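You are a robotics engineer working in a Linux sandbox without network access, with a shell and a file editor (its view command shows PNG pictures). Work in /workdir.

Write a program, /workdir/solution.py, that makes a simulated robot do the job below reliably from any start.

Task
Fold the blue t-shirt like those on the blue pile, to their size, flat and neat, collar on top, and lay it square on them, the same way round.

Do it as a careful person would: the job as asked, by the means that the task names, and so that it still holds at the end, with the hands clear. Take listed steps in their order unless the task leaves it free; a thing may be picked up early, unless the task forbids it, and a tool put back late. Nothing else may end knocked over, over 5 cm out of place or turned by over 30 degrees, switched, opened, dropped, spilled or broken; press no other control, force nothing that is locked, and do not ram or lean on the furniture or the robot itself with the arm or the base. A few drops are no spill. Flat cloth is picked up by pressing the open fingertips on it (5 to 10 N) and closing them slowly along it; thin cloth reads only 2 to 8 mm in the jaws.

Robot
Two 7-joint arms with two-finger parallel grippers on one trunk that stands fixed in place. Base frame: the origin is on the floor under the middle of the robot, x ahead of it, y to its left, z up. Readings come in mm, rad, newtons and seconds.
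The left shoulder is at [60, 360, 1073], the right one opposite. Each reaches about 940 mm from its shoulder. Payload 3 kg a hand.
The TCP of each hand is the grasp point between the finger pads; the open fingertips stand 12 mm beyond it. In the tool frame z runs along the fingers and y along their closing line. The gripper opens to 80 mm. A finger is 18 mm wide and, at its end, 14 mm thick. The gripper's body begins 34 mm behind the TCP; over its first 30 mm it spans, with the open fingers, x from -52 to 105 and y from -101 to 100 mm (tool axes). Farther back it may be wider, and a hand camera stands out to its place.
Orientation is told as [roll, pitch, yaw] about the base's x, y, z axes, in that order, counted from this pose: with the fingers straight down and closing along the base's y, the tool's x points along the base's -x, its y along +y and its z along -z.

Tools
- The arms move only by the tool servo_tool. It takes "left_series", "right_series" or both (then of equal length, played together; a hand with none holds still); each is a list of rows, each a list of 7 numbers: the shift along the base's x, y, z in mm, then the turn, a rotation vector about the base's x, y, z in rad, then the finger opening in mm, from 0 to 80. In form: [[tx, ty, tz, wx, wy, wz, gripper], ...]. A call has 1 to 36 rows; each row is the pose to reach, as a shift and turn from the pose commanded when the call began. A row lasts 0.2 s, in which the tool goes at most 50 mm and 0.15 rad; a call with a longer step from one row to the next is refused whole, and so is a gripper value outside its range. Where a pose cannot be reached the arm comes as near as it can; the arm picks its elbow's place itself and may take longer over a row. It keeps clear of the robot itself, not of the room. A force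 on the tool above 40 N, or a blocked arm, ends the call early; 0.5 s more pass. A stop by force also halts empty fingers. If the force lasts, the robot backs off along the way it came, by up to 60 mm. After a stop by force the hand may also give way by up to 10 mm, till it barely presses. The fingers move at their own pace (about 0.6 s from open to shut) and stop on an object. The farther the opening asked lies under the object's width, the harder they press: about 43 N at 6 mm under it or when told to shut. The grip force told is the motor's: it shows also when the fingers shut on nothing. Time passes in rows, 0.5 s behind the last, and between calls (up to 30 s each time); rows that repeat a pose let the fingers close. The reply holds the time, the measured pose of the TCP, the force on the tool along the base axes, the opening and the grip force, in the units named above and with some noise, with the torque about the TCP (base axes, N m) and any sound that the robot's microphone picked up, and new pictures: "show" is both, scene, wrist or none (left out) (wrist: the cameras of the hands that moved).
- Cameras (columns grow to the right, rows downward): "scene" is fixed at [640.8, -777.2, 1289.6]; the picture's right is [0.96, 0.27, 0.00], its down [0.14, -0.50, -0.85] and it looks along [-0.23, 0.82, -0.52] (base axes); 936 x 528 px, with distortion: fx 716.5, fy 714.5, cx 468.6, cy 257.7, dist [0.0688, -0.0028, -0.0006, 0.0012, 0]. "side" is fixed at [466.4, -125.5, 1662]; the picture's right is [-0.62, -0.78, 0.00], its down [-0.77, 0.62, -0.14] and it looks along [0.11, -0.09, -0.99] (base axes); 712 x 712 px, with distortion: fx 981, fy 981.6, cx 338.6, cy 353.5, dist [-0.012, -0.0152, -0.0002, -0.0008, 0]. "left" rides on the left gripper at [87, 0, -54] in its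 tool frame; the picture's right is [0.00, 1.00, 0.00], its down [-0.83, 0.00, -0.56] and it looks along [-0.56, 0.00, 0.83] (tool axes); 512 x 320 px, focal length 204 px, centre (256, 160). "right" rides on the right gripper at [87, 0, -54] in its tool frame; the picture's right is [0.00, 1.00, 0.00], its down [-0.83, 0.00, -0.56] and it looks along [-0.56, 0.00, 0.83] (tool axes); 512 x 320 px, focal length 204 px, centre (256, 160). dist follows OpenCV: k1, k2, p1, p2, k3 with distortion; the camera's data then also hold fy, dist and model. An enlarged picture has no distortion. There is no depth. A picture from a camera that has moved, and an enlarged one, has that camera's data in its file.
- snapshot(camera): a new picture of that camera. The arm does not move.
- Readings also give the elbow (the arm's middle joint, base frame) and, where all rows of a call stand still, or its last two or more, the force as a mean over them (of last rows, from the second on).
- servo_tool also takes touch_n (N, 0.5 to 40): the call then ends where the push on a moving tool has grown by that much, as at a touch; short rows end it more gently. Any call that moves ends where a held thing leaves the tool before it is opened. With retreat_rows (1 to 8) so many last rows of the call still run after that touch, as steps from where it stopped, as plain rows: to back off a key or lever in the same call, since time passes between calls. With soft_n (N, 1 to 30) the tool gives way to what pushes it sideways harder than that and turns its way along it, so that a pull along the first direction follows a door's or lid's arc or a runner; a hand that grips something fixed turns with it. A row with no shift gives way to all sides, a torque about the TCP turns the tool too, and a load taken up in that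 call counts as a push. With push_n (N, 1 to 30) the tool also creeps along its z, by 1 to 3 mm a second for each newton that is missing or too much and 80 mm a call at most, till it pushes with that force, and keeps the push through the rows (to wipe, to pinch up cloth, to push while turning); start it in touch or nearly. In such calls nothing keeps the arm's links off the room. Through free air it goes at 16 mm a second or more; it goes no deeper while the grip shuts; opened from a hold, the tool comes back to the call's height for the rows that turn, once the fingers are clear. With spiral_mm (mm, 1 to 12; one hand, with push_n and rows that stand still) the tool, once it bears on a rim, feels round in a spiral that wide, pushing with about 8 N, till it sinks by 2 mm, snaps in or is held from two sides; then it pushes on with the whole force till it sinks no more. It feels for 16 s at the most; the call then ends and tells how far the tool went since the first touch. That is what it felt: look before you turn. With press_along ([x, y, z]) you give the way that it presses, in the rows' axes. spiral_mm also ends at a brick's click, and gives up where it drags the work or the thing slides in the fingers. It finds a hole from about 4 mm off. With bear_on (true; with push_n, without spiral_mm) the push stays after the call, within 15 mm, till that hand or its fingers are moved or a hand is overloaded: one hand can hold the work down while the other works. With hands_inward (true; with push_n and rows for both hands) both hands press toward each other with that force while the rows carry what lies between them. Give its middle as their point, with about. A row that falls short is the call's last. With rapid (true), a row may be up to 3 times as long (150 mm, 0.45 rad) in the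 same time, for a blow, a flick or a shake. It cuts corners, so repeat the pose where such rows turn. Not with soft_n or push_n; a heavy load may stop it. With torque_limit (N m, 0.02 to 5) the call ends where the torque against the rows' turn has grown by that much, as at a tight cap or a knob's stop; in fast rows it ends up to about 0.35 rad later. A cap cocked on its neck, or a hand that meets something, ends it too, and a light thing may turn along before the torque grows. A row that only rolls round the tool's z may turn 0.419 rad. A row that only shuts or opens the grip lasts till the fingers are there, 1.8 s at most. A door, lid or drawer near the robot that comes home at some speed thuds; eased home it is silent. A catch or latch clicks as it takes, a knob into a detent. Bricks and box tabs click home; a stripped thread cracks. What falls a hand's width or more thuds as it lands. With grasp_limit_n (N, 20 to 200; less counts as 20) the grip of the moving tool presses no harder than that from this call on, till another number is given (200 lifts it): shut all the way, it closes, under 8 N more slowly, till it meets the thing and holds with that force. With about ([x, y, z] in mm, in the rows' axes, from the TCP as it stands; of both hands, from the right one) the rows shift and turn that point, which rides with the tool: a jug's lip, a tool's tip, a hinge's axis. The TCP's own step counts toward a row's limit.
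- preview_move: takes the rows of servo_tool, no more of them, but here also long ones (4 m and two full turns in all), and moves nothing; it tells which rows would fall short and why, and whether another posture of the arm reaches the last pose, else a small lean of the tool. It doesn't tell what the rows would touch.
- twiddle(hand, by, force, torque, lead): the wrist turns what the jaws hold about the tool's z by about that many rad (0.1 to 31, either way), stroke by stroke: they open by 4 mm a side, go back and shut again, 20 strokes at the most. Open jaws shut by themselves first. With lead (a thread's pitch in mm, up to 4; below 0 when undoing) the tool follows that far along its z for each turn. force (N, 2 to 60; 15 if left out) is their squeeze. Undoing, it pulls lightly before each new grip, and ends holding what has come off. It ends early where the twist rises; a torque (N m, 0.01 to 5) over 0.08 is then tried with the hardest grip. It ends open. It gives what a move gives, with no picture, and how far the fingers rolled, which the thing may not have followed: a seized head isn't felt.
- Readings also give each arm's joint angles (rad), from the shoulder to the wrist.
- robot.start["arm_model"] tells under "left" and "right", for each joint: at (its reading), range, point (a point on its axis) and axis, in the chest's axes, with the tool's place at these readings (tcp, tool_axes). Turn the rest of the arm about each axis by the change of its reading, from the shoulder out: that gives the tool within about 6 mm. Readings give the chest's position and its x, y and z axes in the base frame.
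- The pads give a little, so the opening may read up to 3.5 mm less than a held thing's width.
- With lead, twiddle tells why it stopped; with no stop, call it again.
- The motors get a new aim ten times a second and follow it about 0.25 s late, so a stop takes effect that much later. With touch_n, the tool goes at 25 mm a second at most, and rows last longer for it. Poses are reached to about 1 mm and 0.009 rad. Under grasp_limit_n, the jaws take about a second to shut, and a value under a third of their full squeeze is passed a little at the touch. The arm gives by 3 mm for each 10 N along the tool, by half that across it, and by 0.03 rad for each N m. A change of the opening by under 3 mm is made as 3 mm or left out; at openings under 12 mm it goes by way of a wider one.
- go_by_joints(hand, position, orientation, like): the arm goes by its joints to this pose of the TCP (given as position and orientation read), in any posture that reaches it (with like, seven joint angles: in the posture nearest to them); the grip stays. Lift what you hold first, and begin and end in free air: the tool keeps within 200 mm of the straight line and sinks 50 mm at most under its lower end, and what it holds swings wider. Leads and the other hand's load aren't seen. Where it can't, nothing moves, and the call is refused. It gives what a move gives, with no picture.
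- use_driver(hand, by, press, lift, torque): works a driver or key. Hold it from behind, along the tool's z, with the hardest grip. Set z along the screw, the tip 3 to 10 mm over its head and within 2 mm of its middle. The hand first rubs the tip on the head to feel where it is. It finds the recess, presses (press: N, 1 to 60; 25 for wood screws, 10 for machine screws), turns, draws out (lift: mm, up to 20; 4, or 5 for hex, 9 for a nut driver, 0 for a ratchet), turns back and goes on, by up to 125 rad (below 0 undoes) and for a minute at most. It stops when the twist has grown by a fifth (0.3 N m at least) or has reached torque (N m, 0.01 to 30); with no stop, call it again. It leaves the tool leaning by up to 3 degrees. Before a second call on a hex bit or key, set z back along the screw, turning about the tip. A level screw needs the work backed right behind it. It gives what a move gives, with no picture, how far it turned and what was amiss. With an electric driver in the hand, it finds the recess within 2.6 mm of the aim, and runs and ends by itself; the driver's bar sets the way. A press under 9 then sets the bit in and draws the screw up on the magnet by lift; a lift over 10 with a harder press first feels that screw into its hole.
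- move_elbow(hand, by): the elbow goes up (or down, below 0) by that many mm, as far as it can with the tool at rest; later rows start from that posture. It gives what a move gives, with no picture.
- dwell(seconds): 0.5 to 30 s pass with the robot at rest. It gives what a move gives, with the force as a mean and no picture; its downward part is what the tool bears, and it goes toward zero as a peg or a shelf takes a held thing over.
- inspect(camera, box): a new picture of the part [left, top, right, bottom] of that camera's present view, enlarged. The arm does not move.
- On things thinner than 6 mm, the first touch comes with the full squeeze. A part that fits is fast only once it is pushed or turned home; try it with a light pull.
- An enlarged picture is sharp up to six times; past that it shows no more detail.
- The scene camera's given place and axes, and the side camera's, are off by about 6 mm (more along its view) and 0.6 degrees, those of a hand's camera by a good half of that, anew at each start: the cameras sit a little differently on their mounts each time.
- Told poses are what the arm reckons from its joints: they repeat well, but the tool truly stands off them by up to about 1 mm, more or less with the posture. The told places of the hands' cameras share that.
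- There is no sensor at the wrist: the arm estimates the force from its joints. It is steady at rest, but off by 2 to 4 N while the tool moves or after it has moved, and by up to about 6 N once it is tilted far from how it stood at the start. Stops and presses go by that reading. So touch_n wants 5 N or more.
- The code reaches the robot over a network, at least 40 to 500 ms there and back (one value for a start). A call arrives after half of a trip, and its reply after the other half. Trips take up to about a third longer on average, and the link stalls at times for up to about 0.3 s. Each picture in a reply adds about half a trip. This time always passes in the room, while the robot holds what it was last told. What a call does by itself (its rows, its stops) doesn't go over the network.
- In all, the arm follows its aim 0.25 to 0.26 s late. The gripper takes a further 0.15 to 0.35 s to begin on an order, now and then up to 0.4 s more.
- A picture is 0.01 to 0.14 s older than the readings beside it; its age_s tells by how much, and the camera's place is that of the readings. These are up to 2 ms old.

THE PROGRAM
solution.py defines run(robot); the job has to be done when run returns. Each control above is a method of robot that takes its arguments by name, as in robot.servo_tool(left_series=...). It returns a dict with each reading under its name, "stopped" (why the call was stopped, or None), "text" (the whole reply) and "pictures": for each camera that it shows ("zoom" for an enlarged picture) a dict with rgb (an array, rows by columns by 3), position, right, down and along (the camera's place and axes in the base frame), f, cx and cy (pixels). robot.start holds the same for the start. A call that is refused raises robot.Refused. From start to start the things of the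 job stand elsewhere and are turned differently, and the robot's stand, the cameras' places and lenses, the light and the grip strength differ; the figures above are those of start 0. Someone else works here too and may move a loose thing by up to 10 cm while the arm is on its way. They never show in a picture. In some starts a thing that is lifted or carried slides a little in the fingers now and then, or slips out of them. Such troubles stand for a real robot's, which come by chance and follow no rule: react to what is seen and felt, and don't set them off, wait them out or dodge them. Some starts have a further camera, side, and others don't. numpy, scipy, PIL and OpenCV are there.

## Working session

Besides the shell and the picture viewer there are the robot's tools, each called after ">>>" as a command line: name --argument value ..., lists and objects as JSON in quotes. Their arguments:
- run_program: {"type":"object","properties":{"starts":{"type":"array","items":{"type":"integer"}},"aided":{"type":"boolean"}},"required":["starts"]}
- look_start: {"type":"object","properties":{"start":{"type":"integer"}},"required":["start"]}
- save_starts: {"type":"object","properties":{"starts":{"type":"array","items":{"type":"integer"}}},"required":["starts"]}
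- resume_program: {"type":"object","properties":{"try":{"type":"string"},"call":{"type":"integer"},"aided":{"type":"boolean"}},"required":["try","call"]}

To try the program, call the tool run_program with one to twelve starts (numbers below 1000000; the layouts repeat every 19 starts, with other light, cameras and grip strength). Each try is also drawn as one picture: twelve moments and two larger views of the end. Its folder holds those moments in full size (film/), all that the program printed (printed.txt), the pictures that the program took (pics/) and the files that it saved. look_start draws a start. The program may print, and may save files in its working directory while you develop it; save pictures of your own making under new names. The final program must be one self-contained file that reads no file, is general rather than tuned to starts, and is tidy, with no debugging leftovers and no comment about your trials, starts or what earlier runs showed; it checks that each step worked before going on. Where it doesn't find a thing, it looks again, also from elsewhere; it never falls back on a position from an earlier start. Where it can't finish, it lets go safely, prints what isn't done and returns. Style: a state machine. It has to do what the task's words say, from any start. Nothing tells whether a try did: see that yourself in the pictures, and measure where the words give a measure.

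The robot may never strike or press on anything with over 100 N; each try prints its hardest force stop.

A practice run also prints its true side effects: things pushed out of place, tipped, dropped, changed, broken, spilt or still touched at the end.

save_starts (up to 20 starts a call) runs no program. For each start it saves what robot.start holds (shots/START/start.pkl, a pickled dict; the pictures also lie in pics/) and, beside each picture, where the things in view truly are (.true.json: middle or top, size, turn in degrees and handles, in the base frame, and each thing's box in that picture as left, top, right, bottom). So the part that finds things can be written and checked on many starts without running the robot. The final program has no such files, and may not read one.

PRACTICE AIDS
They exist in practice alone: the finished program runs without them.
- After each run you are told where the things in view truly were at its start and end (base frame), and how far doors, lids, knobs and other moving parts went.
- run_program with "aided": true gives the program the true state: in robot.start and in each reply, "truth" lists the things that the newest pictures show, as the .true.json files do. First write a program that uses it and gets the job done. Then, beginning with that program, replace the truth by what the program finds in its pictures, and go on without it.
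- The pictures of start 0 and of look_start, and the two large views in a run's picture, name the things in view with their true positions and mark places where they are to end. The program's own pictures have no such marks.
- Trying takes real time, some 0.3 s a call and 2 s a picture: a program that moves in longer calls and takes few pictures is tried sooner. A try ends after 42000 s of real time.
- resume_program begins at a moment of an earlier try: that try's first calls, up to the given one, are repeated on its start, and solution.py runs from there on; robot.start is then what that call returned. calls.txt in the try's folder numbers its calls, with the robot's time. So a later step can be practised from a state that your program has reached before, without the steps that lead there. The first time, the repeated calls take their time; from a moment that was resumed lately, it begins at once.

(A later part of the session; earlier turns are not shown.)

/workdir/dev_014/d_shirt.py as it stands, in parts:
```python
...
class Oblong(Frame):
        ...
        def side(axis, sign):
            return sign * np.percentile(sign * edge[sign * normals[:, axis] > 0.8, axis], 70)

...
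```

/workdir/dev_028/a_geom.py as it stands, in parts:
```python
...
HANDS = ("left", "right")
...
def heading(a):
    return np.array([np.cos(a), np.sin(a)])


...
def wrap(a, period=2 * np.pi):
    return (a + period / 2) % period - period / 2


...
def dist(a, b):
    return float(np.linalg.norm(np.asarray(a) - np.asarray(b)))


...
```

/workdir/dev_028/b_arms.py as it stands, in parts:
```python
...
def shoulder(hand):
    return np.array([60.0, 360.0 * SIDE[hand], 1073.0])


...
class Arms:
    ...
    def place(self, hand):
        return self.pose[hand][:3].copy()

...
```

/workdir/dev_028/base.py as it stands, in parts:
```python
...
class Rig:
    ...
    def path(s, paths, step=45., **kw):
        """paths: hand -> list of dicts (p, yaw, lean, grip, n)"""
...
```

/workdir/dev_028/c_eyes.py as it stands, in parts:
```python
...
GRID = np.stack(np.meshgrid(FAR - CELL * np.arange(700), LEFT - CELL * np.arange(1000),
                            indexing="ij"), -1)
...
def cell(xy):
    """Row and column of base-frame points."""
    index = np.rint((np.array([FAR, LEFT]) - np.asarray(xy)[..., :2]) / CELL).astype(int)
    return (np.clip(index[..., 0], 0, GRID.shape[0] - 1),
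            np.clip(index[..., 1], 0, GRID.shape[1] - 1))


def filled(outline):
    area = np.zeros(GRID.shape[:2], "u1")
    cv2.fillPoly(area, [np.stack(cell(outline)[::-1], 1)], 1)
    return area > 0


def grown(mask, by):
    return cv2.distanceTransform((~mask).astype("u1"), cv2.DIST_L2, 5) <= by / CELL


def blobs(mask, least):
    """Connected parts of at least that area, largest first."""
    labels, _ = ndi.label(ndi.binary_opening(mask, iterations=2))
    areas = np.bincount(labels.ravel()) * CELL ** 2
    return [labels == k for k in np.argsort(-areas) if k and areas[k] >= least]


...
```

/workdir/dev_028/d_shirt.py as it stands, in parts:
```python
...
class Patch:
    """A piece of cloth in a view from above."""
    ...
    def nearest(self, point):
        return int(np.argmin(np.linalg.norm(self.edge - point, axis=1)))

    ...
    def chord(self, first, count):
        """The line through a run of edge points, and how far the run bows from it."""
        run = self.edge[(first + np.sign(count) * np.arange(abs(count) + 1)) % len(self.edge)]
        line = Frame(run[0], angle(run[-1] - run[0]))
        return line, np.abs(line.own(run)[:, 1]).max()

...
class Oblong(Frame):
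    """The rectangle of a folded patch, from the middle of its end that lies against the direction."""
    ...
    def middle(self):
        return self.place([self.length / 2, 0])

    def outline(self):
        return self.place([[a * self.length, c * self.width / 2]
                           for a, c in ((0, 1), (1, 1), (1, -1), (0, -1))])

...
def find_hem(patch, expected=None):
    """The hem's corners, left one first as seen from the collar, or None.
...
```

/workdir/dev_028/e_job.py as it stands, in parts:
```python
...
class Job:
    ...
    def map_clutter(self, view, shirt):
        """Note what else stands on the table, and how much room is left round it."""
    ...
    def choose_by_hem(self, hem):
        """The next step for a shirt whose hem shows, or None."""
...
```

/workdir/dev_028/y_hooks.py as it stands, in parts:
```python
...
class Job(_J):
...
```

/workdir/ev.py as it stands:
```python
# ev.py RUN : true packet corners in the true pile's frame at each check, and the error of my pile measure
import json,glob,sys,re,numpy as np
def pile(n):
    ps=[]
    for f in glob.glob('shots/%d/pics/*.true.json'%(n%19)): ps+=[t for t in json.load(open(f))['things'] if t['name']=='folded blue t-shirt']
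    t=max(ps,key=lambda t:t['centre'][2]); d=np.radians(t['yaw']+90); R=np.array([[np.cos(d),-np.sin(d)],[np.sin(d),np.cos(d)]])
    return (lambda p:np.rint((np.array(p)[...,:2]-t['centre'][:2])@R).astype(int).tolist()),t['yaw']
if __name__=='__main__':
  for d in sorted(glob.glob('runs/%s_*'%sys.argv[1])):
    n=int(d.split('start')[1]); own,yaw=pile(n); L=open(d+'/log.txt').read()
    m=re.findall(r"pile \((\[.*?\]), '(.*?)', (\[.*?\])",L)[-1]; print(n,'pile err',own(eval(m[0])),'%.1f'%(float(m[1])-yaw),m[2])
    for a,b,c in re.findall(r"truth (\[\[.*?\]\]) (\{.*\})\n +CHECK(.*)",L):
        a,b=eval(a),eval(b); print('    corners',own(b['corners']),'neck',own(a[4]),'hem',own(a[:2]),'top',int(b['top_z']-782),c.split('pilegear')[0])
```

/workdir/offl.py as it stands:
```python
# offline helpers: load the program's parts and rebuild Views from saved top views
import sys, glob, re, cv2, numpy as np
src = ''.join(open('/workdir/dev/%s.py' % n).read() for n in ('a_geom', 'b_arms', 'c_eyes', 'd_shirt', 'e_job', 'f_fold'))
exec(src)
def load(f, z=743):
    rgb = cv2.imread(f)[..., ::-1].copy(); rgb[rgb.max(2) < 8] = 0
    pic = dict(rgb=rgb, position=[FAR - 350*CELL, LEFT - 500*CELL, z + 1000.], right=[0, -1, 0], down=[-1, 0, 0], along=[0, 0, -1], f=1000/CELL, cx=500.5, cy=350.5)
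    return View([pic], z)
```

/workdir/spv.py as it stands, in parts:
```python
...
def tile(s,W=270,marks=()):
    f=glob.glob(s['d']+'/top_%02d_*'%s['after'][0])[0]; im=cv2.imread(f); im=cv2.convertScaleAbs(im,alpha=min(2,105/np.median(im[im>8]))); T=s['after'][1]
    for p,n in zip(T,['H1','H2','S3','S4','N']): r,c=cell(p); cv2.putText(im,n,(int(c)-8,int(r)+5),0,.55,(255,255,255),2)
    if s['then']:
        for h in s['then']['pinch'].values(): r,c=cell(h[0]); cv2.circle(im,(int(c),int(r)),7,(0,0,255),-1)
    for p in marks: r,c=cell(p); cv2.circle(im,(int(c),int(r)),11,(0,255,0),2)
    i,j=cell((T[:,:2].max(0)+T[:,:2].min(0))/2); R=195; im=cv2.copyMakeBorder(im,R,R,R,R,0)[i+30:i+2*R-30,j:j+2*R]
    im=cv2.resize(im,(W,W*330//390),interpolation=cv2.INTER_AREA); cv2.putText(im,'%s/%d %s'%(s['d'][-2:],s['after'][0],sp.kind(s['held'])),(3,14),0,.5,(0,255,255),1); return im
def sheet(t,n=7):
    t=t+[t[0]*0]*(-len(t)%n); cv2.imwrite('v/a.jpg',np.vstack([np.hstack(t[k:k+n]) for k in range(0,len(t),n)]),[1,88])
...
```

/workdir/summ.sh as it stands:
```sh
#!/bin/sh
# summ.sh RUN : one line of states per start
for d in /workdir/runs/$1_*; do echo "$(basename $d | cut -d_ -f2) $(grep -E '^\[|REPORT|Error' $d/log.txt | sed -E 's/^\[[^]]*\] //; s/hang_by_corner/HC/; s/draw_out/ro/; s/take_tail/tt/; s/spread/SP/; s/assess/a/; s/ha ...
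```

```bash
cd /workdir && ./summ.sh 028; python3 ev.py 028; for d in runs/028_*; do echo $d; grep -E "oblong|SIDES|CHECK| P |REPORT|Traceback" $d/log.txt | cut -c1-200; done
```

```text
start101   a HC ro tt ro tt SP a SP a HEM LA a FS FS FS FH TP PUT check REPORT Done: the shirt lies folded on the pile.  [5723/434 #152]
start102   a HC ro recover a HC ro tt ro tt SP a SP a SP a HEM LA a FS FS FS FH TP PUT check REPORT Done: the shirt lies folded on the pile.  [7261/509 #165]
   !! #27 stopped in row 4 (right hand): the held thing left the tool; the commanded pose is now the measured one
start104   a HC ro tt ro tt SP a SP a HEM SIDE a HEM LA a HEM LA a SP a SP a HEM LA a FS FS FS FH  [7017/530 #190]
   !! #193 stopped in row 1 (left hand): the arm was blocked (arm near the other arm); the commanded pose is now the measured one
start107   a HC ro tt ro tt SP a SP a HEM LA a FS FS FS FH TP PUT check clear_pile recover a HC ro tt  [7284/462 #171]
start109   a HC ro tt ro tt SP a SP a HC ro tt ro tt SP a HEM LA a FS FS FS FH TP PUT  [7427/502 #172]
start110   a HC ro tt ro tt SP recover a HC ro tt ro tt SP a SP a SP a SP a HC ro tt ro  [7273/488 #147]
   !! #100 stopped in row 8 (left hand): the held thing left the tool; the commanded pose is now the measured one
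start111   a HC ro tt ro tt SP a SP a SP a SP a SP a SP a HC ro tt SP a SP  [7498/579 #164]
   !! #46 left hand out of reach, approached as far as the arm can: row 21 (row 21: the arm would meet the other arm; short by 31.0 mm and 0.052 rad)
   !! #48 left hand out of reach, approached as far as the arm can: row 21 (row 21: the arm would meet the other arm; short by 29.0 mm and 0.052 rad)
   !! #169 stopped in row 6 (right hand): the force on the tool passed its limit at 40 N (the readings are from after the stop); the commanded pose is now the measured on
start112   a HC ro tt ro tt SP a SP a SP a HEM SIDE a SP a SP a HEM LA a FS FS  [6775/510 #159]
start95   a HC ro tt ro tt SP a SP a SP a SP a SP a SP a HC ro tt ro tt SP  [6857/455 #148]
   !! #74 stopped in row 8 (right hand): the held thing left the tool; the commanded pose is now the measured one
   !! #129 stopped in row 7 (right hand): the force on the tool passed its limit at 40 N (the readings are from after the stop); the commanded pose is now the measured on
   !! #130 stopped in row 3 (right hand): the force on the tool passed its limit at 40 N (the readings are from after the stop); the commanded pose is now the measured on
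start96   a HC ro tt ro tt SP a SP recover a HC ro tt ro tt SP a SP a HC ro tt ro  [7177/513 #150]
   !! #82 stopped in row 4 (right hand): the held thing left the tool; the commanded pose is now the measured one
   !! #129 stopped in row 5 (right hand): the force on the tool passed its limit at 40 N (the readings are from after the stop); the commanded pose is now the measured on
start98   a HC ro tt ro tt SP a SP a SP a SP a HC ro tt SP a SP a SP a HC ro tt ro  [7065/483 #158]
   !! #62 stopped in row 5 (right hand): the force on the tool passed its limit at 44 N (the readings are from after the stop); the commanded pose is now the measured one
start99   a HC ro tt ro tt SP a SP a HEM SIDE a HEM LA a FS FS FS FS FS FH TP ANEW a HC ro tt ro  [7177/548 #185]
101 pile err [4, -2] -0.5 [181, 221]
    corners [[-107, 92], [-115, -91], [101, -80], [103, 90]] neck [97, -26] hem [[54, 23], [62, -32]] top 32  along [-11, 2] across [8, 15] gear [-14, -6] 
102 pile err [-4, -1] -0.5 [181, 223]
    corners [[-106, 97], [-117, -87], [91, -96], [98, 95]] neck [100, 0] hem [[61, 14], [61, -35]] top 34  along [-8, 2] across [14, 14] gear [-7, -4] 
104 pile err [3, -3] -0.6 [177, 215]
107 pile err [-2, -1] -0.7 [179, 218]
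    corners [[-92, 96], [-114, -85], [79, -113], [85, 94]] neck [78, 2] hem [[67, 27], [72, -25]] top 48  along [-7, -15] across [6, 25] gear [-16, 2] 
109 pile err [2, -2] -0.6 [178, 215]
110 pile err [-4, 1] -0.4 [177, 213]
111 pile err [3, -1] -0.6 [180, 219]
112 pile err [3, 2] -0.3 [182, 221]
95 pile err [5, 4] -0.1 [180, 218]
96 pile err [-2, -3] 0.2 [181, 222]
98 pile err [0, -2] -0.5 [181, 222]
99 pile err [4, 2] -1.2 [180, 216]
runs/028_start101
   P slant 25
   oblong L 447 W 172 out 2 fill 0.94 [413, -82] 0.01 86/-84 85/-81 86/-84 88/-85 84/-87 83/-85 81/-85 gear False
   oblong L 243 W 181 out 2 fill 0.90 [624, -81] 0.06 91/-90 89/-91 90/-91 92/-91 91/-89 74/-89 73/-67 gear [108, 17]
   SIDES [91, 86]
REPORT Done: the shirt lies folded on the pile.
   CHECK along [-11, 2] across [8, 15] gear [-14, -6] pilegear [-148, 17]
runs/028_start102
   P slant 12
   oblong L 438 W 185 out 4 fill 0.93 [400, -168] -0.03 87/-88 85/-87 90/-91 95/-95 96/-93 91/-91 83/-85 gear False
   oblong L 232 W 189 out 9 fill 0.92 [556, -172] -0.06 104/-94 95/-95 94/-96 92/-96 90/-93 92/-92 94/-77 gear [95, 22]
   SIDES [100, 88]
REPORT Done: the shirt lies folded on the pile.
   CHECK along [-8, 2] across [14, 14] gear [-7, -4] pilegear [-147, 18]
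runs/028_start104
   P slant 12
   oblong L 439 W 179 out 6 fill 0.96 [373, -24] 0.03 87/-87 87/-88 87/-89 89/-91 92/-91 95/-88 88/-83 gear False
runs/028_start107
   P slant 25
   oblong L 428 W 182 out 7 fill 0.94 [509, -142] 0.07 95/-93 95/-97 91/-91 90/-88 86/-85 84/-82 82/-78 gear False
   oblong L 220 W 183 out 5 fill 0.93 [629, -125] -0.07 95/-91 92/-92 90/-93 88/-93 86/-92 89/-91 91/-87 gear [88, 17]
   SIDES [105, 89]
   CHECK along [-7, -15] across [6, 25] gear [-16, 2] pilegear [-146, 18]
runs/028_start109
   P slant 12
   oblong L 441 W 189 out 13 fill 0.95 [379, -9] -0.10 90/-79 92/-90 94/-94 95/-98 92/-96 105/-91 108/-87 gear False
   oblong L 221 W 199 out 4 fill 0.93 [592, -21] -0.02 100/-102 102/-100 101/-99 100/-97 100/-95 97/-96 67/-96 gear [86, 13]
   SIDES [100, 104]
runs/028_start110
runs/028_start111
runs/028_start112
   P slant 25
runs/028_start95
runs/028_start96
runs/028_start98
runs/028_start99
   P slant 25
   oblong L 438 W 177 out 4 fill 0.92 [415, -232] 0.20 87/-92 86/-83 85/-86 81/-91 91/-90 93/-87 89/-87 gear False
   oblong L 212 W 191 out 17 fill 0.90 [592, -186] -0.00 95/-95 95/-96 95/-95 94/-95 95/-93 109/-95 106/-66 gear [77, 29]
```

```bash
cd /workdir; cat fold.py | head -40; N=6 W=300 python3 fold.py 028 101 102 107 109 99 104; grep -A3 "truth" runs/028_start109/log.txt | tail -4
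```

```text
# fold.py RUN starts... : per start the flat shirt, each fold view, the packet and the end, in one row
exec(open('/workdir/offl.py').read())
rows=[]; N=int(__import__('os').environ.get('N',6)); W=int(__import__('os').environ.get('W',310))
for s in sys.argv[2:]:
    s,_,ix=s.partition(':')
    d='runs/%s_start%s'%(sys.argv[1],s); L=open(d+'/log.txt').read()
    m=list(re.finditer(r'look (\d+) area[^\n]*\n   flat True fit \S+ \(\[(\S+), (\S+)\]',L))
    if not m: continue
    m=m[-1] if 'LAST' in __import__('os').environ else m[int(ix or 0)]; k0=int(m[1]); c=np.array([float(m[2])+205,float(m[3])])
    pile=eval(re.findall(r'pile \((\[.*?\])',L)[1]); looks={int(a) for a in re.findall(r'look (\d+) area',L)}
    ims=[]
    for f in sorted(glob.glob(d+'/top_*')):
        k=int(f.split('top_')[1][:2])
        if k<k0 or (k not in looks and 'put_on' not in f and 'take_pa' not in f): continue
        cc,r=(c,250) if k in looks else (pile,170)
        im=cv2.imread(f); i,j=cell(cc); R=int(r/CELL); im=cv2.copyMakeBorder(im,R,R,R,R,0)[i:i+2*R,j:j+2*R]
        im=cv2.resize(cv2.convertScaleAbs(im,alpha=min(2,105/max(1,np.median(im)))),(W,W),interpolation=cv2.INTER_AREA)
        cv2.putText(im,'%s/%02d'%(s,k),(3,14),0,.5,(0,255,255),1); ims.append(im)
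    ims=ims[:N]; rows.append(np.hstack(ims+[np.zeros((W,W,3),'u1')]*(N-len(ims))))
cv2.imwrite('v/a.jpg',np.vstack(rows),[1,90])
   truth [[475, 382, 790], [466, 291, 791], [403, 285, 794], [396, 370, 786], [485, 338, 784]] {'centre': [380.0, 331.0, 795.0], 'corners': [[279.0, 238.0, 791.0], [479.0, 231.0, 791.0], [485.0, 423.0, 803.0], [289.0, 425.0, 794.0]], 'top_z': 815.0, 'lies_open': 0.28}
```

View /workdir/v/a.jpg

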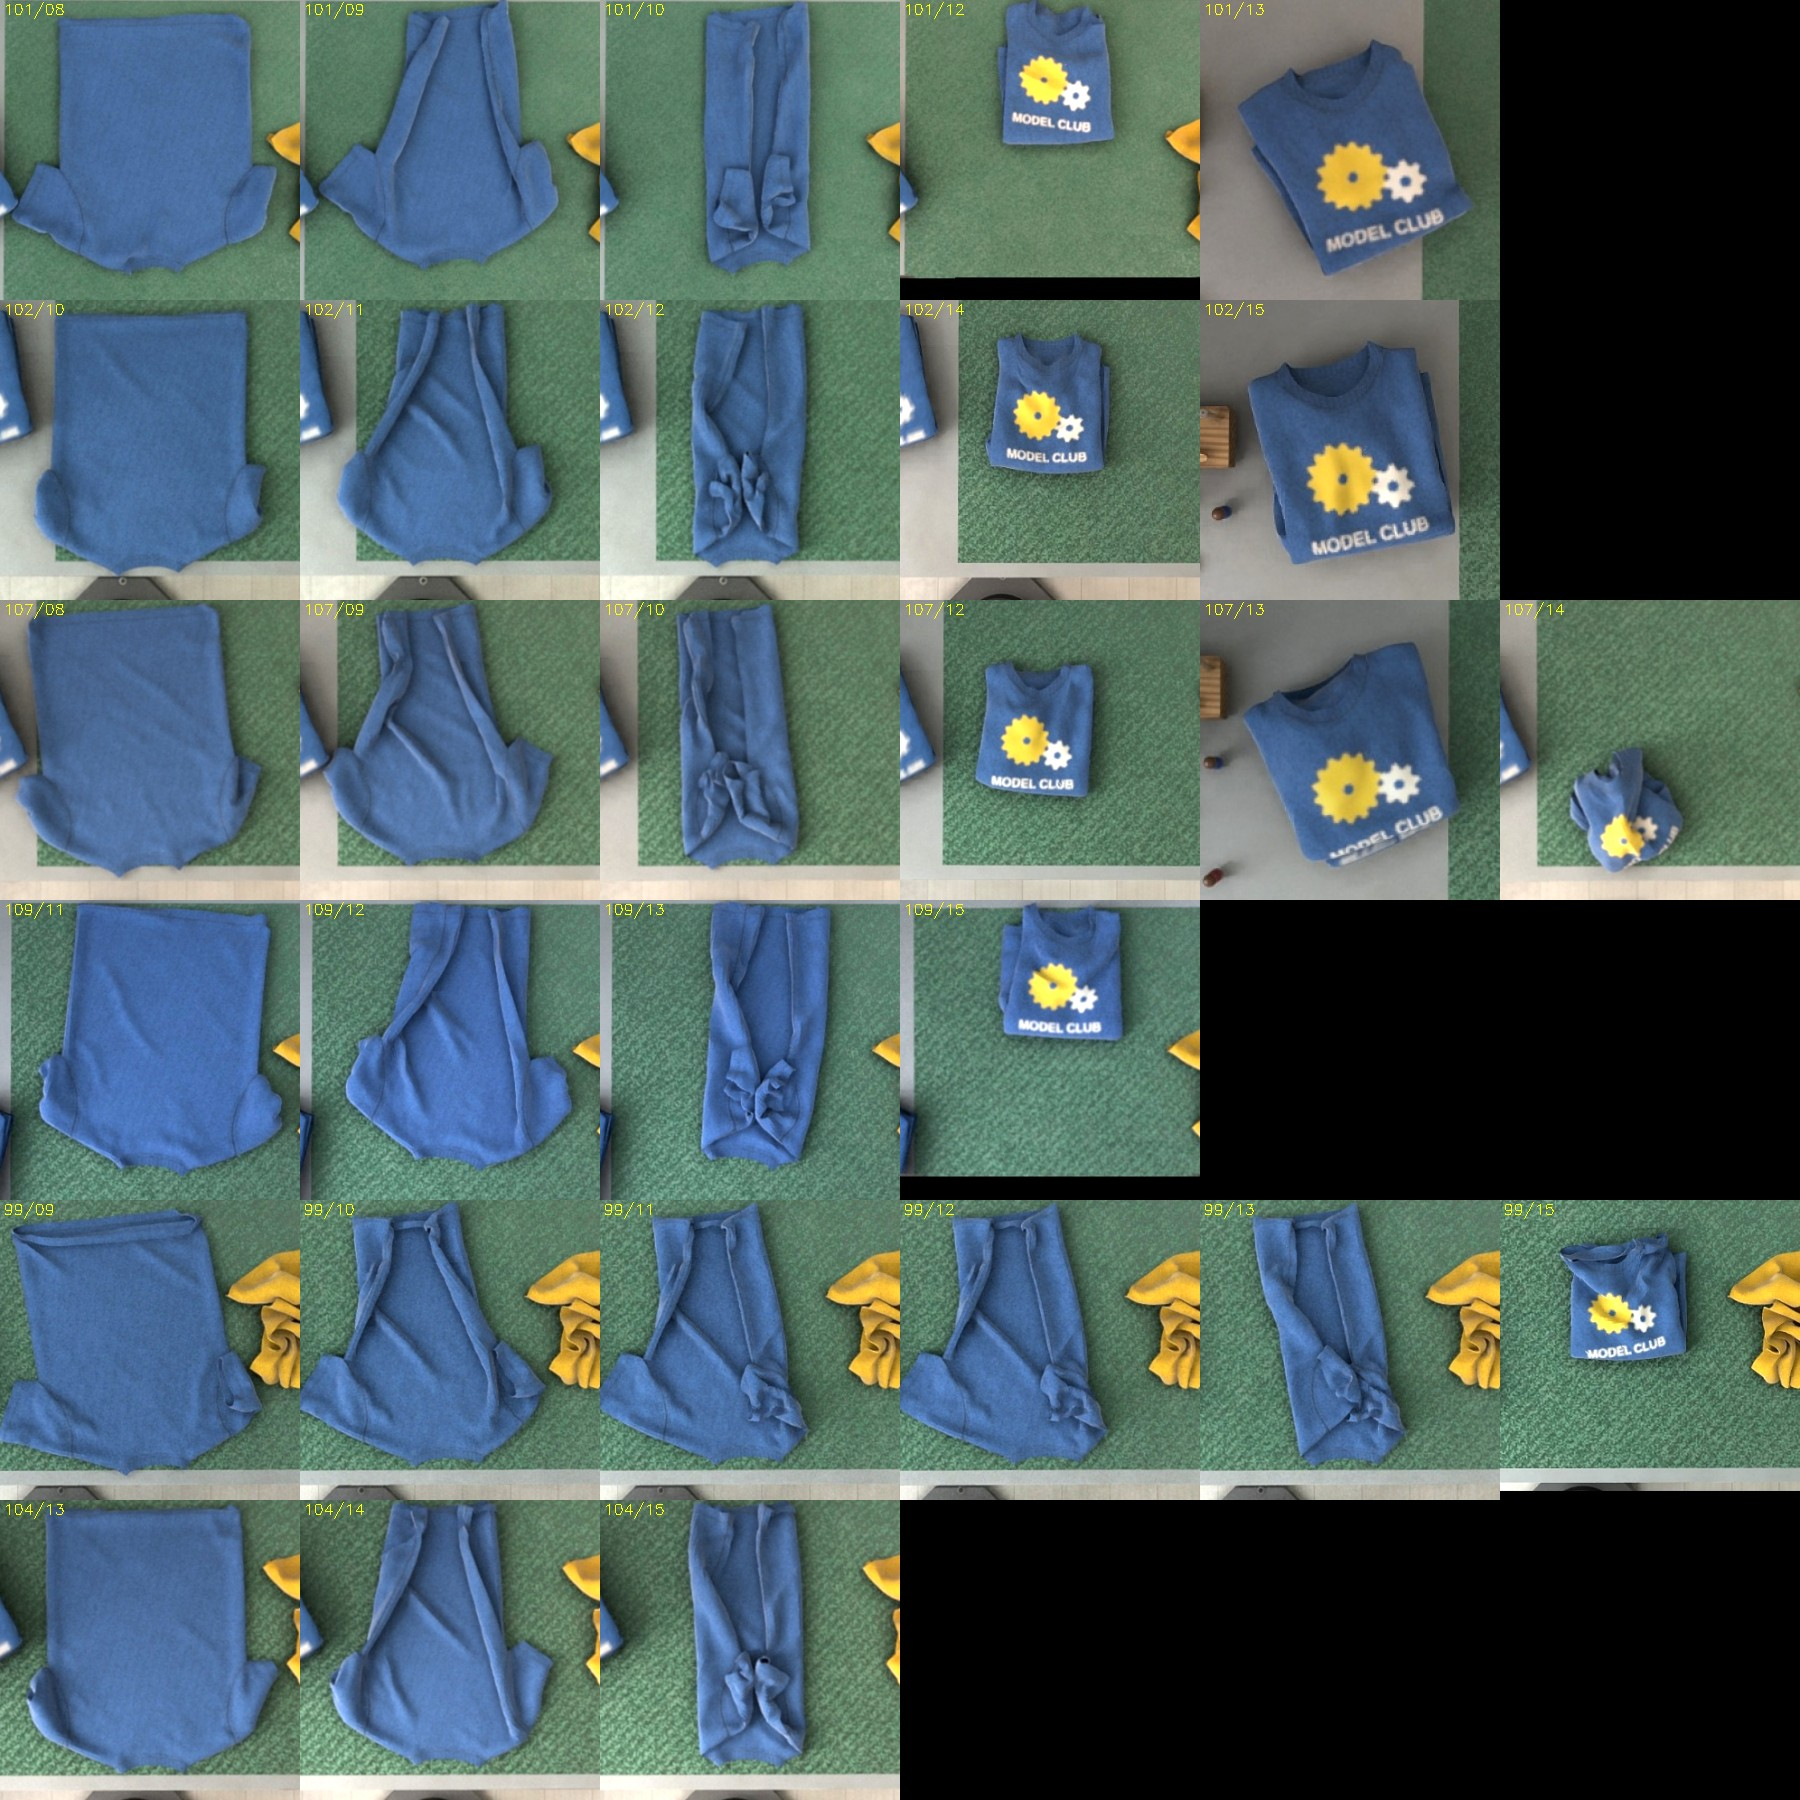

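```bash
cd /workdir && cat sp.py spv.py offl.py; python3 sp.py 028
```

```text
# sp.py RUNS... : which true corners each spread held, and what followed
import glob,re,sys,numpy as np,collections
def spreads(runs):
  out=[]
  for d in sorted(sum((glob.glob('runs/%s_*'%r) for r in runs),[])):
    L=open(d+'/log.txt').read().replace('np.float64','').split('\n'); st=[]; look=None; cur=None
    for i,l in enumerate(L):
        if l.startswith('['): st.append(l.split()[-1])
        m=re.match(r'   look (\d+) area (\d+) gear .*? \((\[\[.*\]\]), ([\d.]+)',l)
        if m:
            look=(int(m[1]),np.array(eval(m[3])),float(m[4]))
            if cur and 'go' in cur and 'after' not in cur:
                cur['after']=look; cur['next']=next((x.split()[-1] for x in L[i:] if x.startswith('[')),'')
                def nm(p):
                    dd=np.linalg.norm(look[1][:,:2]-p[:2],axis=1); return 'HHSSN'[dd.argmin()]+str(dd.argmin()+1) if dd.min()<75 else 'x'
                cur['held']=[nm(cur['go'][h][0]) for h in 'lr']; cur['span']=int(np.linalg.norm(np.subtract(cur['go']['l'][0],cur['go']['r'][0]))); out.append(cur)
        if l.startswith('   pinch') and st[-1]=='spread': cur=dict(d=d,before=look,pinch=eval(l[9:]),prev=st[-2])
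        elif l.startswith('   pinch'): cur=None
        if l.startswith('   let go') and cur and 'go' not in cur and st[-1]=='assess' and st[-2]=='spread': cur['go']=eval(l[10:])
  return out
def kind(h):
    a=''.join(sorted(h)); return {'S3S4':'SS','H1H2':'HH','H1S3':'diag','H2S4':'diag','H1S4':'side','H2S3':'side'}.get(a,re.sub(r'\d','',a))
if __name__=='__main__':
  S=spreads(sys.argv[1:]); C=collections.defaultdict(list)
  for s in S: C[kind(s['held'])].append(s)
  for k,v in C.items(): print(k,len(v),'hem',sum(s['next']=='hang_by_hem' for s in v),'from rope',sum(s['prev']=='take_tail' for s in v),'span',np.percentile([s['span'] for s in v],[10,50,90]),'open',np.round(np.percentile([s['after'][2] for s in v],[10,50,90]),2))
  last=None
  for s in S:
    if s['d']!=last: print('\n'+s['d'][-2:],end=' '); last=s['d']
    print(('| ' if s['prev']=='take_tail' else '')+'%s:%d'%(kind(s['held']),s['after'][0])+('*' if s['next']=='hang_by_hem' else ''),end=' ')
import sys; exec(open('/workdir/offl.py').read()); import sp
S=sp.spreads(__import__('os').environ.get('RUNS','021 027').split())
for a,b in zip(S,S[1:]+[None]): a['then']=b if b and b['d']==a['d'] and b['before'][0]==a['after'][0] else None
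def tile(s,W=270,marks=()):
    f=glob.glob(s['d']+'/top_%02d_*'%s['after'][0])[0]; im=cv2.imread(f); im=cv2.convertScaleAbs(im,alpha=min(2,105/np.median(im[im>8]))); T=s['after'][1]
    for p,n in zip(T,['H1','H2','S3','S4','N']): r,c=cell(p); cv2.putText(im,n,(int(c)-8,int(r)+5),0,.55,(255,255,255),2)
    if s['then']:
        for h in s['then']['pinch'].values(): r,c=cell(h[0]); cv2.circle(im,(int(c),int(r)),7,(0,0,255),-1)
    for p in marks: r,c=cell(p); cv2.circle(im,(int(c),int(r)),11,(0,255,0),2)
    i,j=cell((T[:,:2].max(0)+T[:,:2].min(0))/2); R=195; im=cv2.copyMakeBorder(im,R,R,R,R,0)[i+30:i+2*R-30,j:j+2*R]
    im=cv2.resize(im,(W,W*330//390),interpolation=cv2.INTER_AREA); cv2.putText(im,'%s/%d %s'%(s['d'][-2:],s['after'][0],sp.kind(s['held'])),(3,14),0,.5,(0,255,255),1); return im
def sheet(t,n=7):
    t=t+[t[0]*0]*(-len(t)%n); cv2.imwrite('v/a.jpg',np.vstack([np.hstack(t[k:k+n]) for k in range(0,len(t),n)]),[1,88])
K=lambda s:s and sp.kind(s['held'])
if __name__=='__main__':
    A=[s for s in S if K(s)=='SS' and s['next']!='hang_by_hem'][:7]; B=[s for s in S if K(s)=='diag' and K(s['then'])!='SS' and s['next']][:14]; C=[s for s in S if K(s)=='HN' and s['next']][:14]
    sheet([tile(s) for s in A+B+C])
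# offline helpers: load the program's parts and rebuild Views from saved top views
import sys, glob, re, cv2, numpy as np
src = ''.join(open('/workdir/dev/%s.py' % n).read() for n in ('a_geom', 'b_arms', 'c_eyes', 'd_shirt', 'e_job', 'f_fold'))
exec(src)
def load(f, z=743):
    rgb = cv2.imread(f)[..., ::-1].copy(); rgb[rgb.max(2) < 8] = 0
    pic = dict(rgb=rgb, position=[FAR - 350*CELL, LEFT - 500*CELL, z + 1000.], right=[0, -1, 0], down=[-1, 0, 0], along=[0, 0, -1], f=1000/CELL, cx=500.5, cy=350.5)
    return View([pic], z)
HN 14 hem 0 from rope 6 span [375.6 416.  450.7] open [0.41 0.5  0.55]
NS 3 hem 1 from rope 0 span [264.2 301.  317. ] open [0.57 0.67 0.73]
SS 11 hem 7 from rope 3 span [395. 450. 450.] open [0.44 0.69 0.73]
diag 16 hem 0 from rope 6 span [420.  450.  450.5] open [0.45 0.52 0.66]
Sx 1 hem 1 from rope 0 span [377. 377. 377.] open [0.61 0.61 0.61]
Hx 2 hem 0 from rope 1 span [361.8 385.  408.2] open [0.51 0.62 0.72]
side 1 hem 0 from rope 0 span [343. 343. 343.] open [0.82 0.82 0.82]

01 | HN:6 NS:7* 
02 | SS:7 diag:8 SS:9* 
04 | diag:6 Sx:7* diag:11 SS:12* 
07 | diag:6 SS:7* 
09 | HN:6 diag:7 | SS:10* 
10 | HN:9 HN:10 HN:11 HN:12 
11 | Hx:6 side:7 HN:8 diag:9 NS:10 HN:11 | diag:13 
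12 | HN:6 diag:7 SS:8* diag:10 SS:11* 
95 | HN:6 HN:7 diag:8 SS:9 diag:10 HN:11 
96 | HN:6 | diag:10 SS:11 
98 | diag:6 Hx:7 diag:8 NS:9 | SS:11 diag:12 HN:13 
99 | diag:6 SS:7* 
```

```bash
cd /workdir && cat > /tmp/s1.py <<'E'
import os; os.environ['RUNS']='028'
import sys; sys.path.insert(0,'/workdir')
from spv import *
rows=[]
for n in ('95','111','98','110','96'):
    t=[tile(s,270) for s in S if s['d'].endswith('t'+n)][:7]
    if n=='110': t+= [tile(s,270) for s in S if s['d'].endswith('t102')]
    if n=='96': t+= [tile(s,270) for s in S if s['d'].endswith('t109')]
    rows+=t+[t[0]*0]*(7-len(t))
sheet(rows)
E
python3 /tmp/s1.py
```

```text
(no output)
```

View /workdir/v/a.jpg

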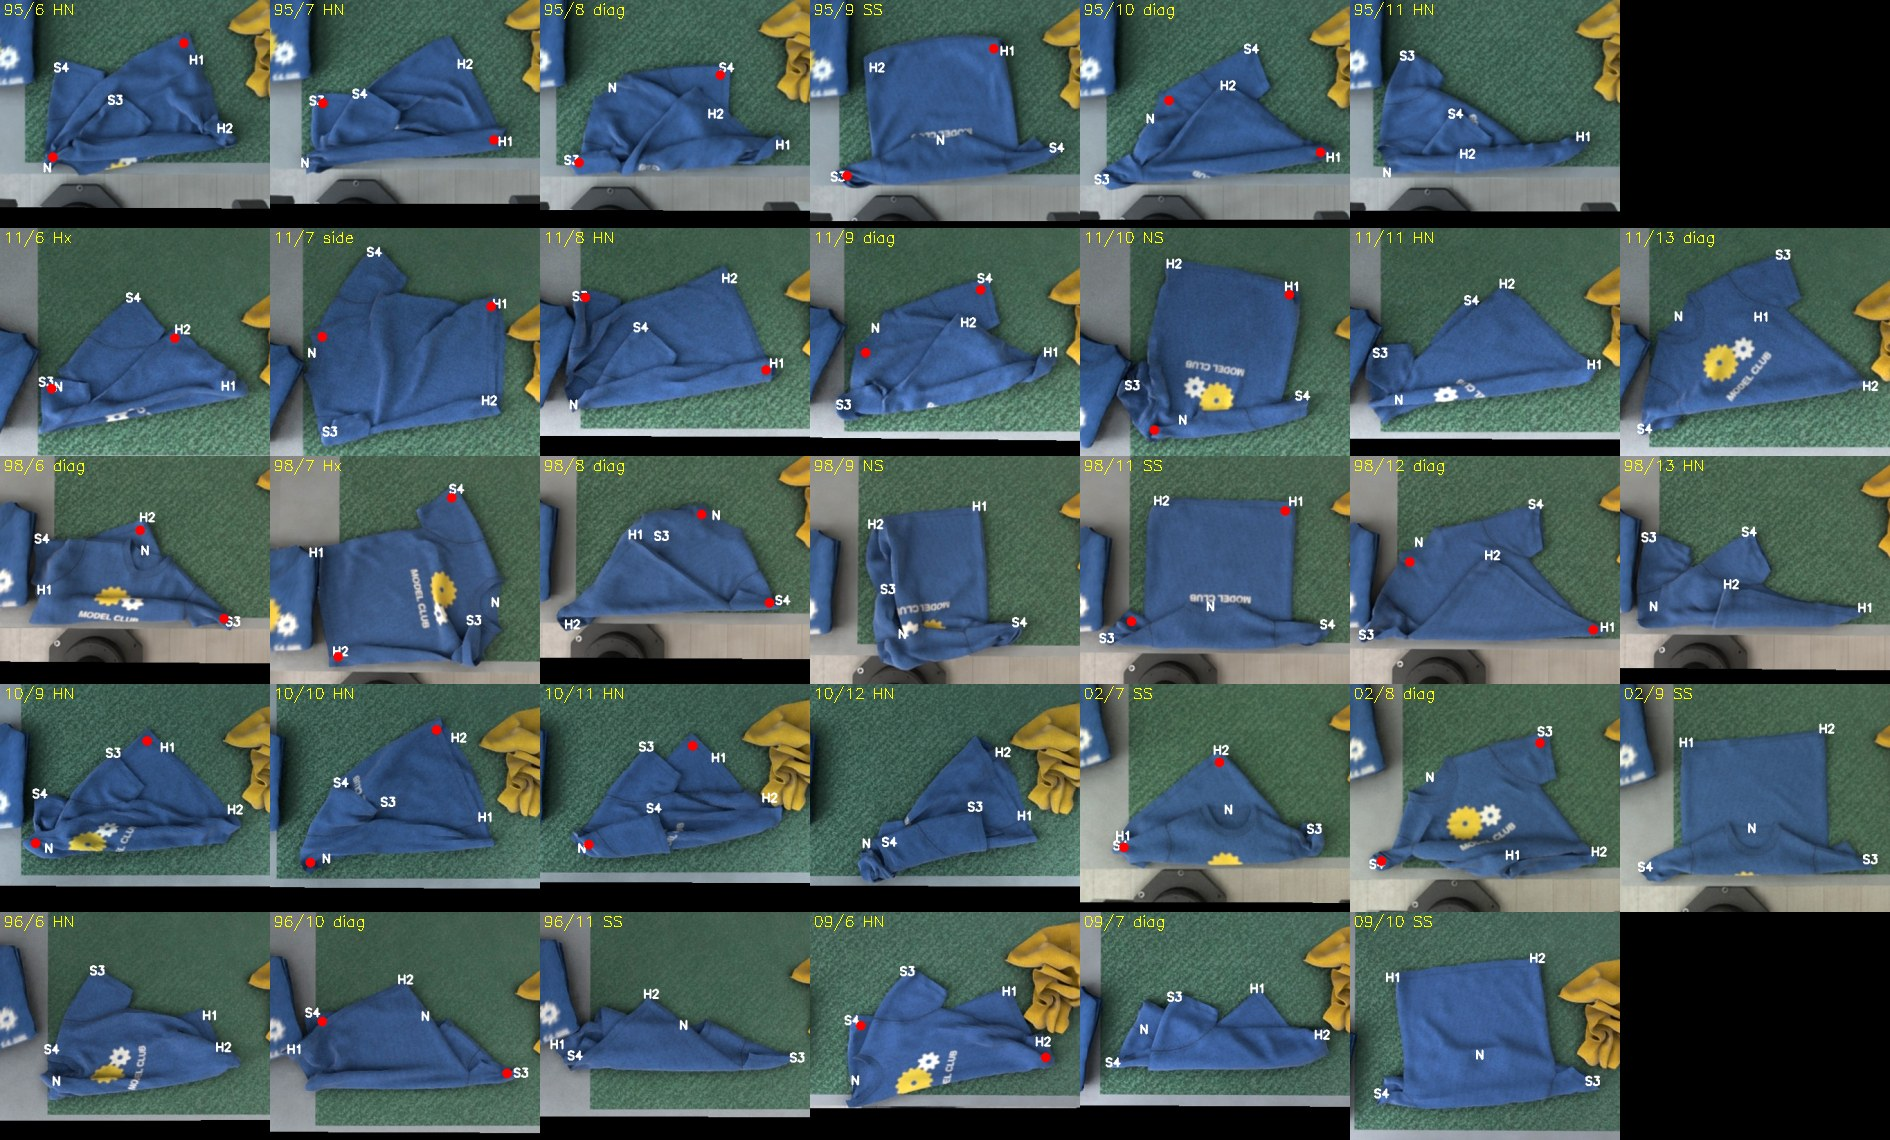

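```bash
cd /workdir && cat > /tmp/s2.py <<'E'
import sys; sys.path.insert(0,'/workdir')
exec(open('/workdir/offl.py').read())
import pickle
def job_for(d,k):
    L=open(d+'/log.txt').read()
    m=re.findall(r"pile \((\[.*?\]), '(.*?)', (\[.*?\]).*?top (\d+) table (\d+) edge (\d+)",L)[1]
    class R: pass
    r=R(); r.start=pickle.load(open('/workdir/shots/0/start.pkl','rb'))
    j=Job(r); j.table=float(m[4]); j.edge=float(m[5]); j.pile_top=float(m[3])
    p=Oblong.__new__(Oblong); p.width,p.length=eval(m[2]); p.direction=np.radians(float(m[1])+90); p.origin=np.array(eval(m[0]))-p.length/2*heading(p.direction); j.pile=p
    v=load(glob.glob(d+'/top_%02d_*'%k)[0])
    cloth=blobs(v.blue&~grown(filled(p.outline()),25)&(GRID[...,1]<p.middle()[1]+50),4000); j.shirt=Patch(v,cloth[0])
    j.worktop=(GRID[...,0]<j.edge+650); j.clutter=np.zeros_like(j.worktop); j.map_clutter(v,j.shirt.mask); j.view=v
    return j
if __name__=='__main__':
  P=lambda n,d:d
  for s,k in ((95,9),(111,7),(111,10),(98,7),(98,11)):
    j=job_for('runs/028_start%d'%s,k); h=find_hem(j.shirt); print(s,k,'edge',j.edge,h if h is None else (h.round().tolist(), [[int(dist(p,shoulder(a)[:2])) for a in HANDS] for p in h], j.choose_by_hem(h)))
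E
cp /tmp/s2.py jobs.py; python3 jobs.py; grep -E "look (9|7|10|11) " runs/028_start{95,111,98}/log.txt | cut -c1-200
```

```text
95 9 edge 444.0 None
111 7 edge 422.0 None
111 10 edge 422.0 ([[799.0, -193.0], [752.0, -475.0]], [[923, 757], [1084, 701]], None)
98 7 edge 336.0 None
98 11 edge 336.0 None
runs/028_start95/log.txt:   look 7 area 76 gear None ([[499, -456, 742], [667, -368, 742], [587, -47, 746], [602, -140, 754], [452, -29, 761]], 0.51, 784.0)
runs/028_start95/log.txt:   look 9 area 102 gear None ([[732, -378, 742], [696, -95, 745], [459, -11, 754], [521, -484, 754], [538, -240, 746]], 0.68, 771.0)
runs/028_start95/log.txt:   look 10 area 75 gear None ([[499, -505, 742], [655, -276, 746], [451, -3, 760], [735, -327, 746], [583, -116, 742]], 0.51, 772.0)
runs/028_start95/log.txt:   look 11 area 57 gear None ([[529, -470, 742], [492, -218, 754], [705, -87, 750], [578, -192, 755], [451, -51, 742]], 0.39, 777.0)
runs/028_start111/log.txt:   look 7 area 125 gear None ([[712, -538, 746], [502, -514, 753], [434, -169, 748], [825, -265, 746], [605, -138, 742]], 0.82, 767.0)
runs/028_start111/log.txt:   look 9 area 81 gear None ([[528, -559, 745], [592, -379, 753], [413, -109, 763], [688, -415, 745], [580, -186, 742]], 0.54, 773.0)
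runs/028_start111/log.txt:   look 10 area 115 gear [507, -303] ([[748, -462, 747], [797, -205, 742], [534, -116, 784], [511, -484, 750], [458, -232, 758]], 0.75, 784.0)
runs/028_start111/log.txt:   look 11 area 75 gear None ([[502, -574, 754], [677, -384, 742], [528, -109, 772], [642, -307, 744], [426, -157, 742]], 0.51, 772.0)
runs/028_start98/log.txt:   look 7 area 110 gear [511, -297] ([[591, -19, 762], [376, -71, 745], [444, -360, 759], [729, -323, 741], [482, -414, 742]], 0.75, 787.0)
runs/028_start98/log.txt:   look 9 area 82 gear [401, -234] ([[657, -332, 743], [618, -105, 743], [476, -132, 759], [405, -417, 770], [379, -171, 762]], 0.55, 778.0)
runs/028_start98/log.txt:   look 10 area 51 gear None ([[534, -189, 742], [648, -183, 742], [645, -80, 755], [410, -460, 866], [569, -299, 751]], 0.33, 876.0)
runs/028_start98/log.txt:   look 11 area 110 gear None ([[661, -429, 742], [662, -136, 742], [364, -18, 751], [394, -497, 750], [433, -251, 746]], 0.74, 766.0)
```

```bash
cd /workdir && cat > /tmp/s3.py <<'E'
import sys; sys.path.insert(0,'/workdir')
from jobs import *
ims=[]
for s,k in ((95,9),(111,7),(98,7),(98,11)):
    j=job_for('runs/028_start%d'%s,k); patch=j.shirt
    corners = [patch.nearest(tip) for _, tip in patch.corners()]
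    print(s,k,[(round(a,2),b.round().tolist()) for a,b in patch.corners()])
    for first in corners:
        for last in corners:
            count = (last - first) % len(patch.edge)
            length = dist(patch.edge[first], patch.edge[last])
            if not 200 < length < 365 or 3 * count > length + 65: continue
            hem, bow = patch.chord(first, count)
            sides = patch.chord(first - 6, -30), patch.chord(last + 6, 30)
            skew = [wrap(side.direction - hem.direction - np.pi / 2) for side, _ in sides]
            width = dist(*(side.place([45, 0]) for side, _ in sides))
            print('   ',patch.edge[[first,last]].round().tolist(),int(length),3*count,'bow %.0f'%bow,np.round(skew,2),[int(b) for _,b in sides],int(width))
    im=j.view.rgb[...,::-1].copy(); im=cv2.convertScaleAbs(im,alpha=1.5); im[cell(patch.edge)]=255
    i,jj=cell(patch.centre); ims.append(im[i-220:i+220,jj-220:jj+220])
cv2.imwrite('v/a.jpg',np.hstack(ims))
E
python3 /tmp/s3.py
```

```text
95 9 [(np.float64(0.8), [519.0, -498.0]), (np.float64(0.73), [464.0, -8.0]), (np.float64(0.52), [720.0, -73.0]), (np.float64(0.48), [757.0, -368.0]), (np.float64(0.48), [542.0, -441.0])]
    [[720.0, -73.0], [464.0, -8.0]] 264 327 bow 70 [0.53 0.19] [2, 11] 299
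    [[757.0, -368.0], [720.0, -73.0]] 297 321 bow 23 [ 0.03 -0.04] [3, 2] 308
    [[542.0, -441.0], [757.0, -368.0]] 226 282 bow 36 [ 1.67 -0.4 ] [33, 1] 319
111 7 [(np.float64(0.6), [728.0, -535.0]), (np.float64(0.57), [643.0, -132.0]), (np.float64(0.56), [476.0, -542.0]), (np.float64(0.54), [405.0, -166.0]), (np.float64(0.53), [832.0, -275.0]), (np.float64(0.5), [767.0, -340.0])]
    [[643.0, -132.0], [405.0, -166.0]] 239 279 bow 24 [0.86 0.13] [3, 3] 279
    [[476.0, -542.0], [728.0, -535.0]] 252 273 bow 17 [0.15 0.07] [2, 10] 258
    [[832.0, -275.0], [643.0, -132.0]] 236 258 bow 12 [-0.27 -0.85] [7, 19] 266
98 7 [(np.float64(0.68), [347.0, -53.0]), (np.float64(0.6), [736.0, -318.0]), (np.float64(0.58), [683.0, -242.0]), (np.float64(0.53), [606.0, -62.0]), (np.float64(0.46), [349.0, -371.0]), (np.float64(0.46), [423.0, -423.0]), (np.float64(0.45), [529.0, -429.0])]
    [[347.0, -53.0], [349.0, -371.0]] 317 336 bow 11 [-0.09 -0.5 ] [4, 6] 347
    [[736.0, -318.0], [606.0, -62.0]] 287 345 bow 50 [ 0.06 -0.49] [1, 0] 326
    [[606.0, -62.0], [347.0, -53.0]] 259 264 bow 4 [0.29 0.12] [2, 1] 274
    [[423.0, -423.0], [736.0, -318.0]] 329 372 bow 39 [0.62 0.38] [6, 8] 341
    [[529.0, -429.0], [736.0, -318.0]] 234 255 bow 10 [1.06 0.22] [5, 8] 272
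98 11 [(np.float64(0.73), [355.0, -47.0]), (np.float64(0.71), [380.0, -504.0]), (np.float64(0.63), [424.0, -66.0]), (np.float64(0.61), [658.0, -428.0])]
    [[380.0, -504.0], [658.0, -428.0]] 287 348 bow 70 [-0.08 -0.3 ] [11, 1] 314
```

View /workdir/v/a.jpg

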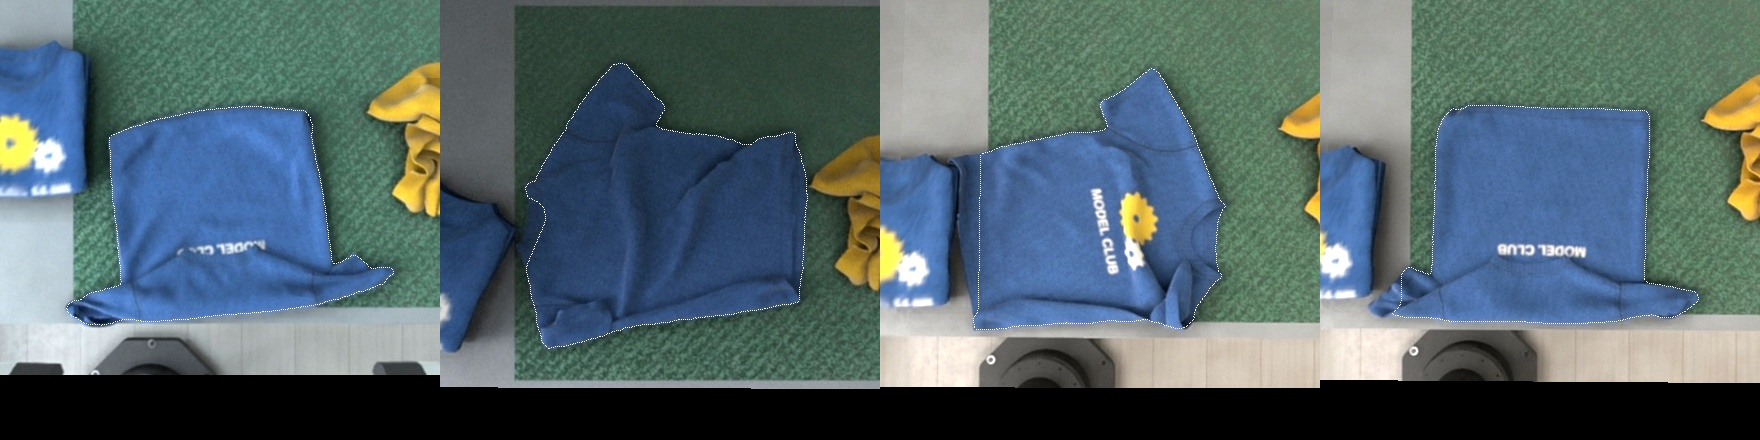

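```bash
cd /workdir && cat > ds.py <<'E'
# ds.py : dataset of empty-handed assess views (outline + truth) -> /workdir/ds.pkl
exec(open('/workdir/offl.py').read()); import pickle, ev
D=[]
for d in sorted(sum((glob.glob('runs/%s_*'%r) for r in sys.argv[1:]),[])):
    L=open(d+'/log.txt').read().replace('np.float64','').split('\n'); st=['']; go=None
    m=re.findall(r"pile \((\[.*?\]), '(.*?)', (\[.*?\]).*?top (\d+) table (\d+) edge (\d+)",'\n'.join(L))
    if not m: print('no pile',d); continue
    m=m[min(1,len(m)-1)]; p=Oblong.__new__(Oblong); p.width,p.length=eval(m[2]); p.direction=np.radians(float(m[1])+90); p.origin=np.array(eval(m[0]))-p.length/2*heading(p.direction)
    for i,l in enumerate(L):
        if l.startswith('['): st.append(l.split()[-1]); go=None
        if l.startswith('   let go'): go=eval(l[10:])
        k=re.match(r'   look (\d+) area (\d+) gear .*? \((\[\[.*\]\]), ([\d.]+)',l)
        if k and st[-1]=='assess' and int(k[2])>50:
            f=glob.glob(d+'/top_%02d_*'%int(k[1]))
            if not f: continue
            v=load(f[0]); T=np.array(eval(k[3]))[:,:2]; eye=np.array([max(float(m[5])+120,430),T[:,1].mean()])
            top=eye+(p.outline()-eye)*577/538
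            pile=filled(cv2.convexHull(np.vstack([p.outline(),top]).astype('f4'))[:,0])
            c=blobs(v.blue&~grown(pile,10)&(GRID[...,1]<p.middle()[1]+50),4000)
            if not c: continue
            s=Patch(v,c[0]); D.append(dict(f=f[0],T=T,edge=s.edge,normals=s.normals,points=s.points[::7].astype('f4'),area=s.area,centre=s.centre,gear=s.gear,prev=st[-2],go=go,table_edge=float(m[5]),open=float(k[4]),next=next((x.split()[-1] for x in L[i:] if x.startswith('[')),'')))
pickle.dump(D,open('ds.pkl','wb')); import collections; print(len(D),collections.Counter(x['prev'] for x in D))
E
time python3 ds.py 015 016 021 027 028; python3 - <<'E'
import glob,re,collections,numpy as np
C=collections.defaultdict(list)
for d in glob.glob('/workdir/runs/028_*'):
    m=re.findall(r'^\[(\d+)/(\d+) #\d+\] (\w+)',open(d+'/log.txt').read(),re.M)
    for a,b in zip(m,m[1:]): C[a[2]].append((int(b[0])-int(a[0]),int(b[1])-int(a[1])))
for k,v in C.items(): print(k,len(v),np.mean(v,0).round(),np.sum(v,0))
E
```

```text
survey 12 [37. 38.] [445 454]
find_pile 12 [21. 22.] [251 268]
assess 77 [62.  8.] [4768  606]
hang_by_corner 24 [0. 0.] [8 0]
draw_out 40 [454.  27.] [18175  1096]
take_tail 38 [194.   8.] [7355  313]
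spread 50 [666.  36.] [33318  1777]
recover 4 [185.   9.] [740  35]
hang_by_hem 12 [447.  33.] [5367  393]
lay_away 9 [62.  4.] [554  33]
fold_sides 21 [325.  30.] [6820  635]
fold_in_half 5 [497.  31.] [2487  153]
take_packet 5 [309.  25.] [1547  125]
lay_on_pile 3 [478.  15.] [1434   46]
check 1 [6. 5.] [6 5]
clear_pile 1 [509.  30.] [509  30]
lay_sideways 3 [250.  15.] [750  44]
begin_anew 1 [0. 0.] [0 0]Traceback (most recent call last):
  File "/workdir/ds.py", line 5, in <module>
    L=open(d+'/log.txt').read().replace('np.float64','').split('\n'); st=['']; go=None
      ~~~~^^^^^^^^^^^^^^
FileNotFoundError: [Errno 2] No such file or directory: 'runs/015_start0/log.txt'

real	0m0.743s
user	0m0.809s
sys	0m0.095s
```

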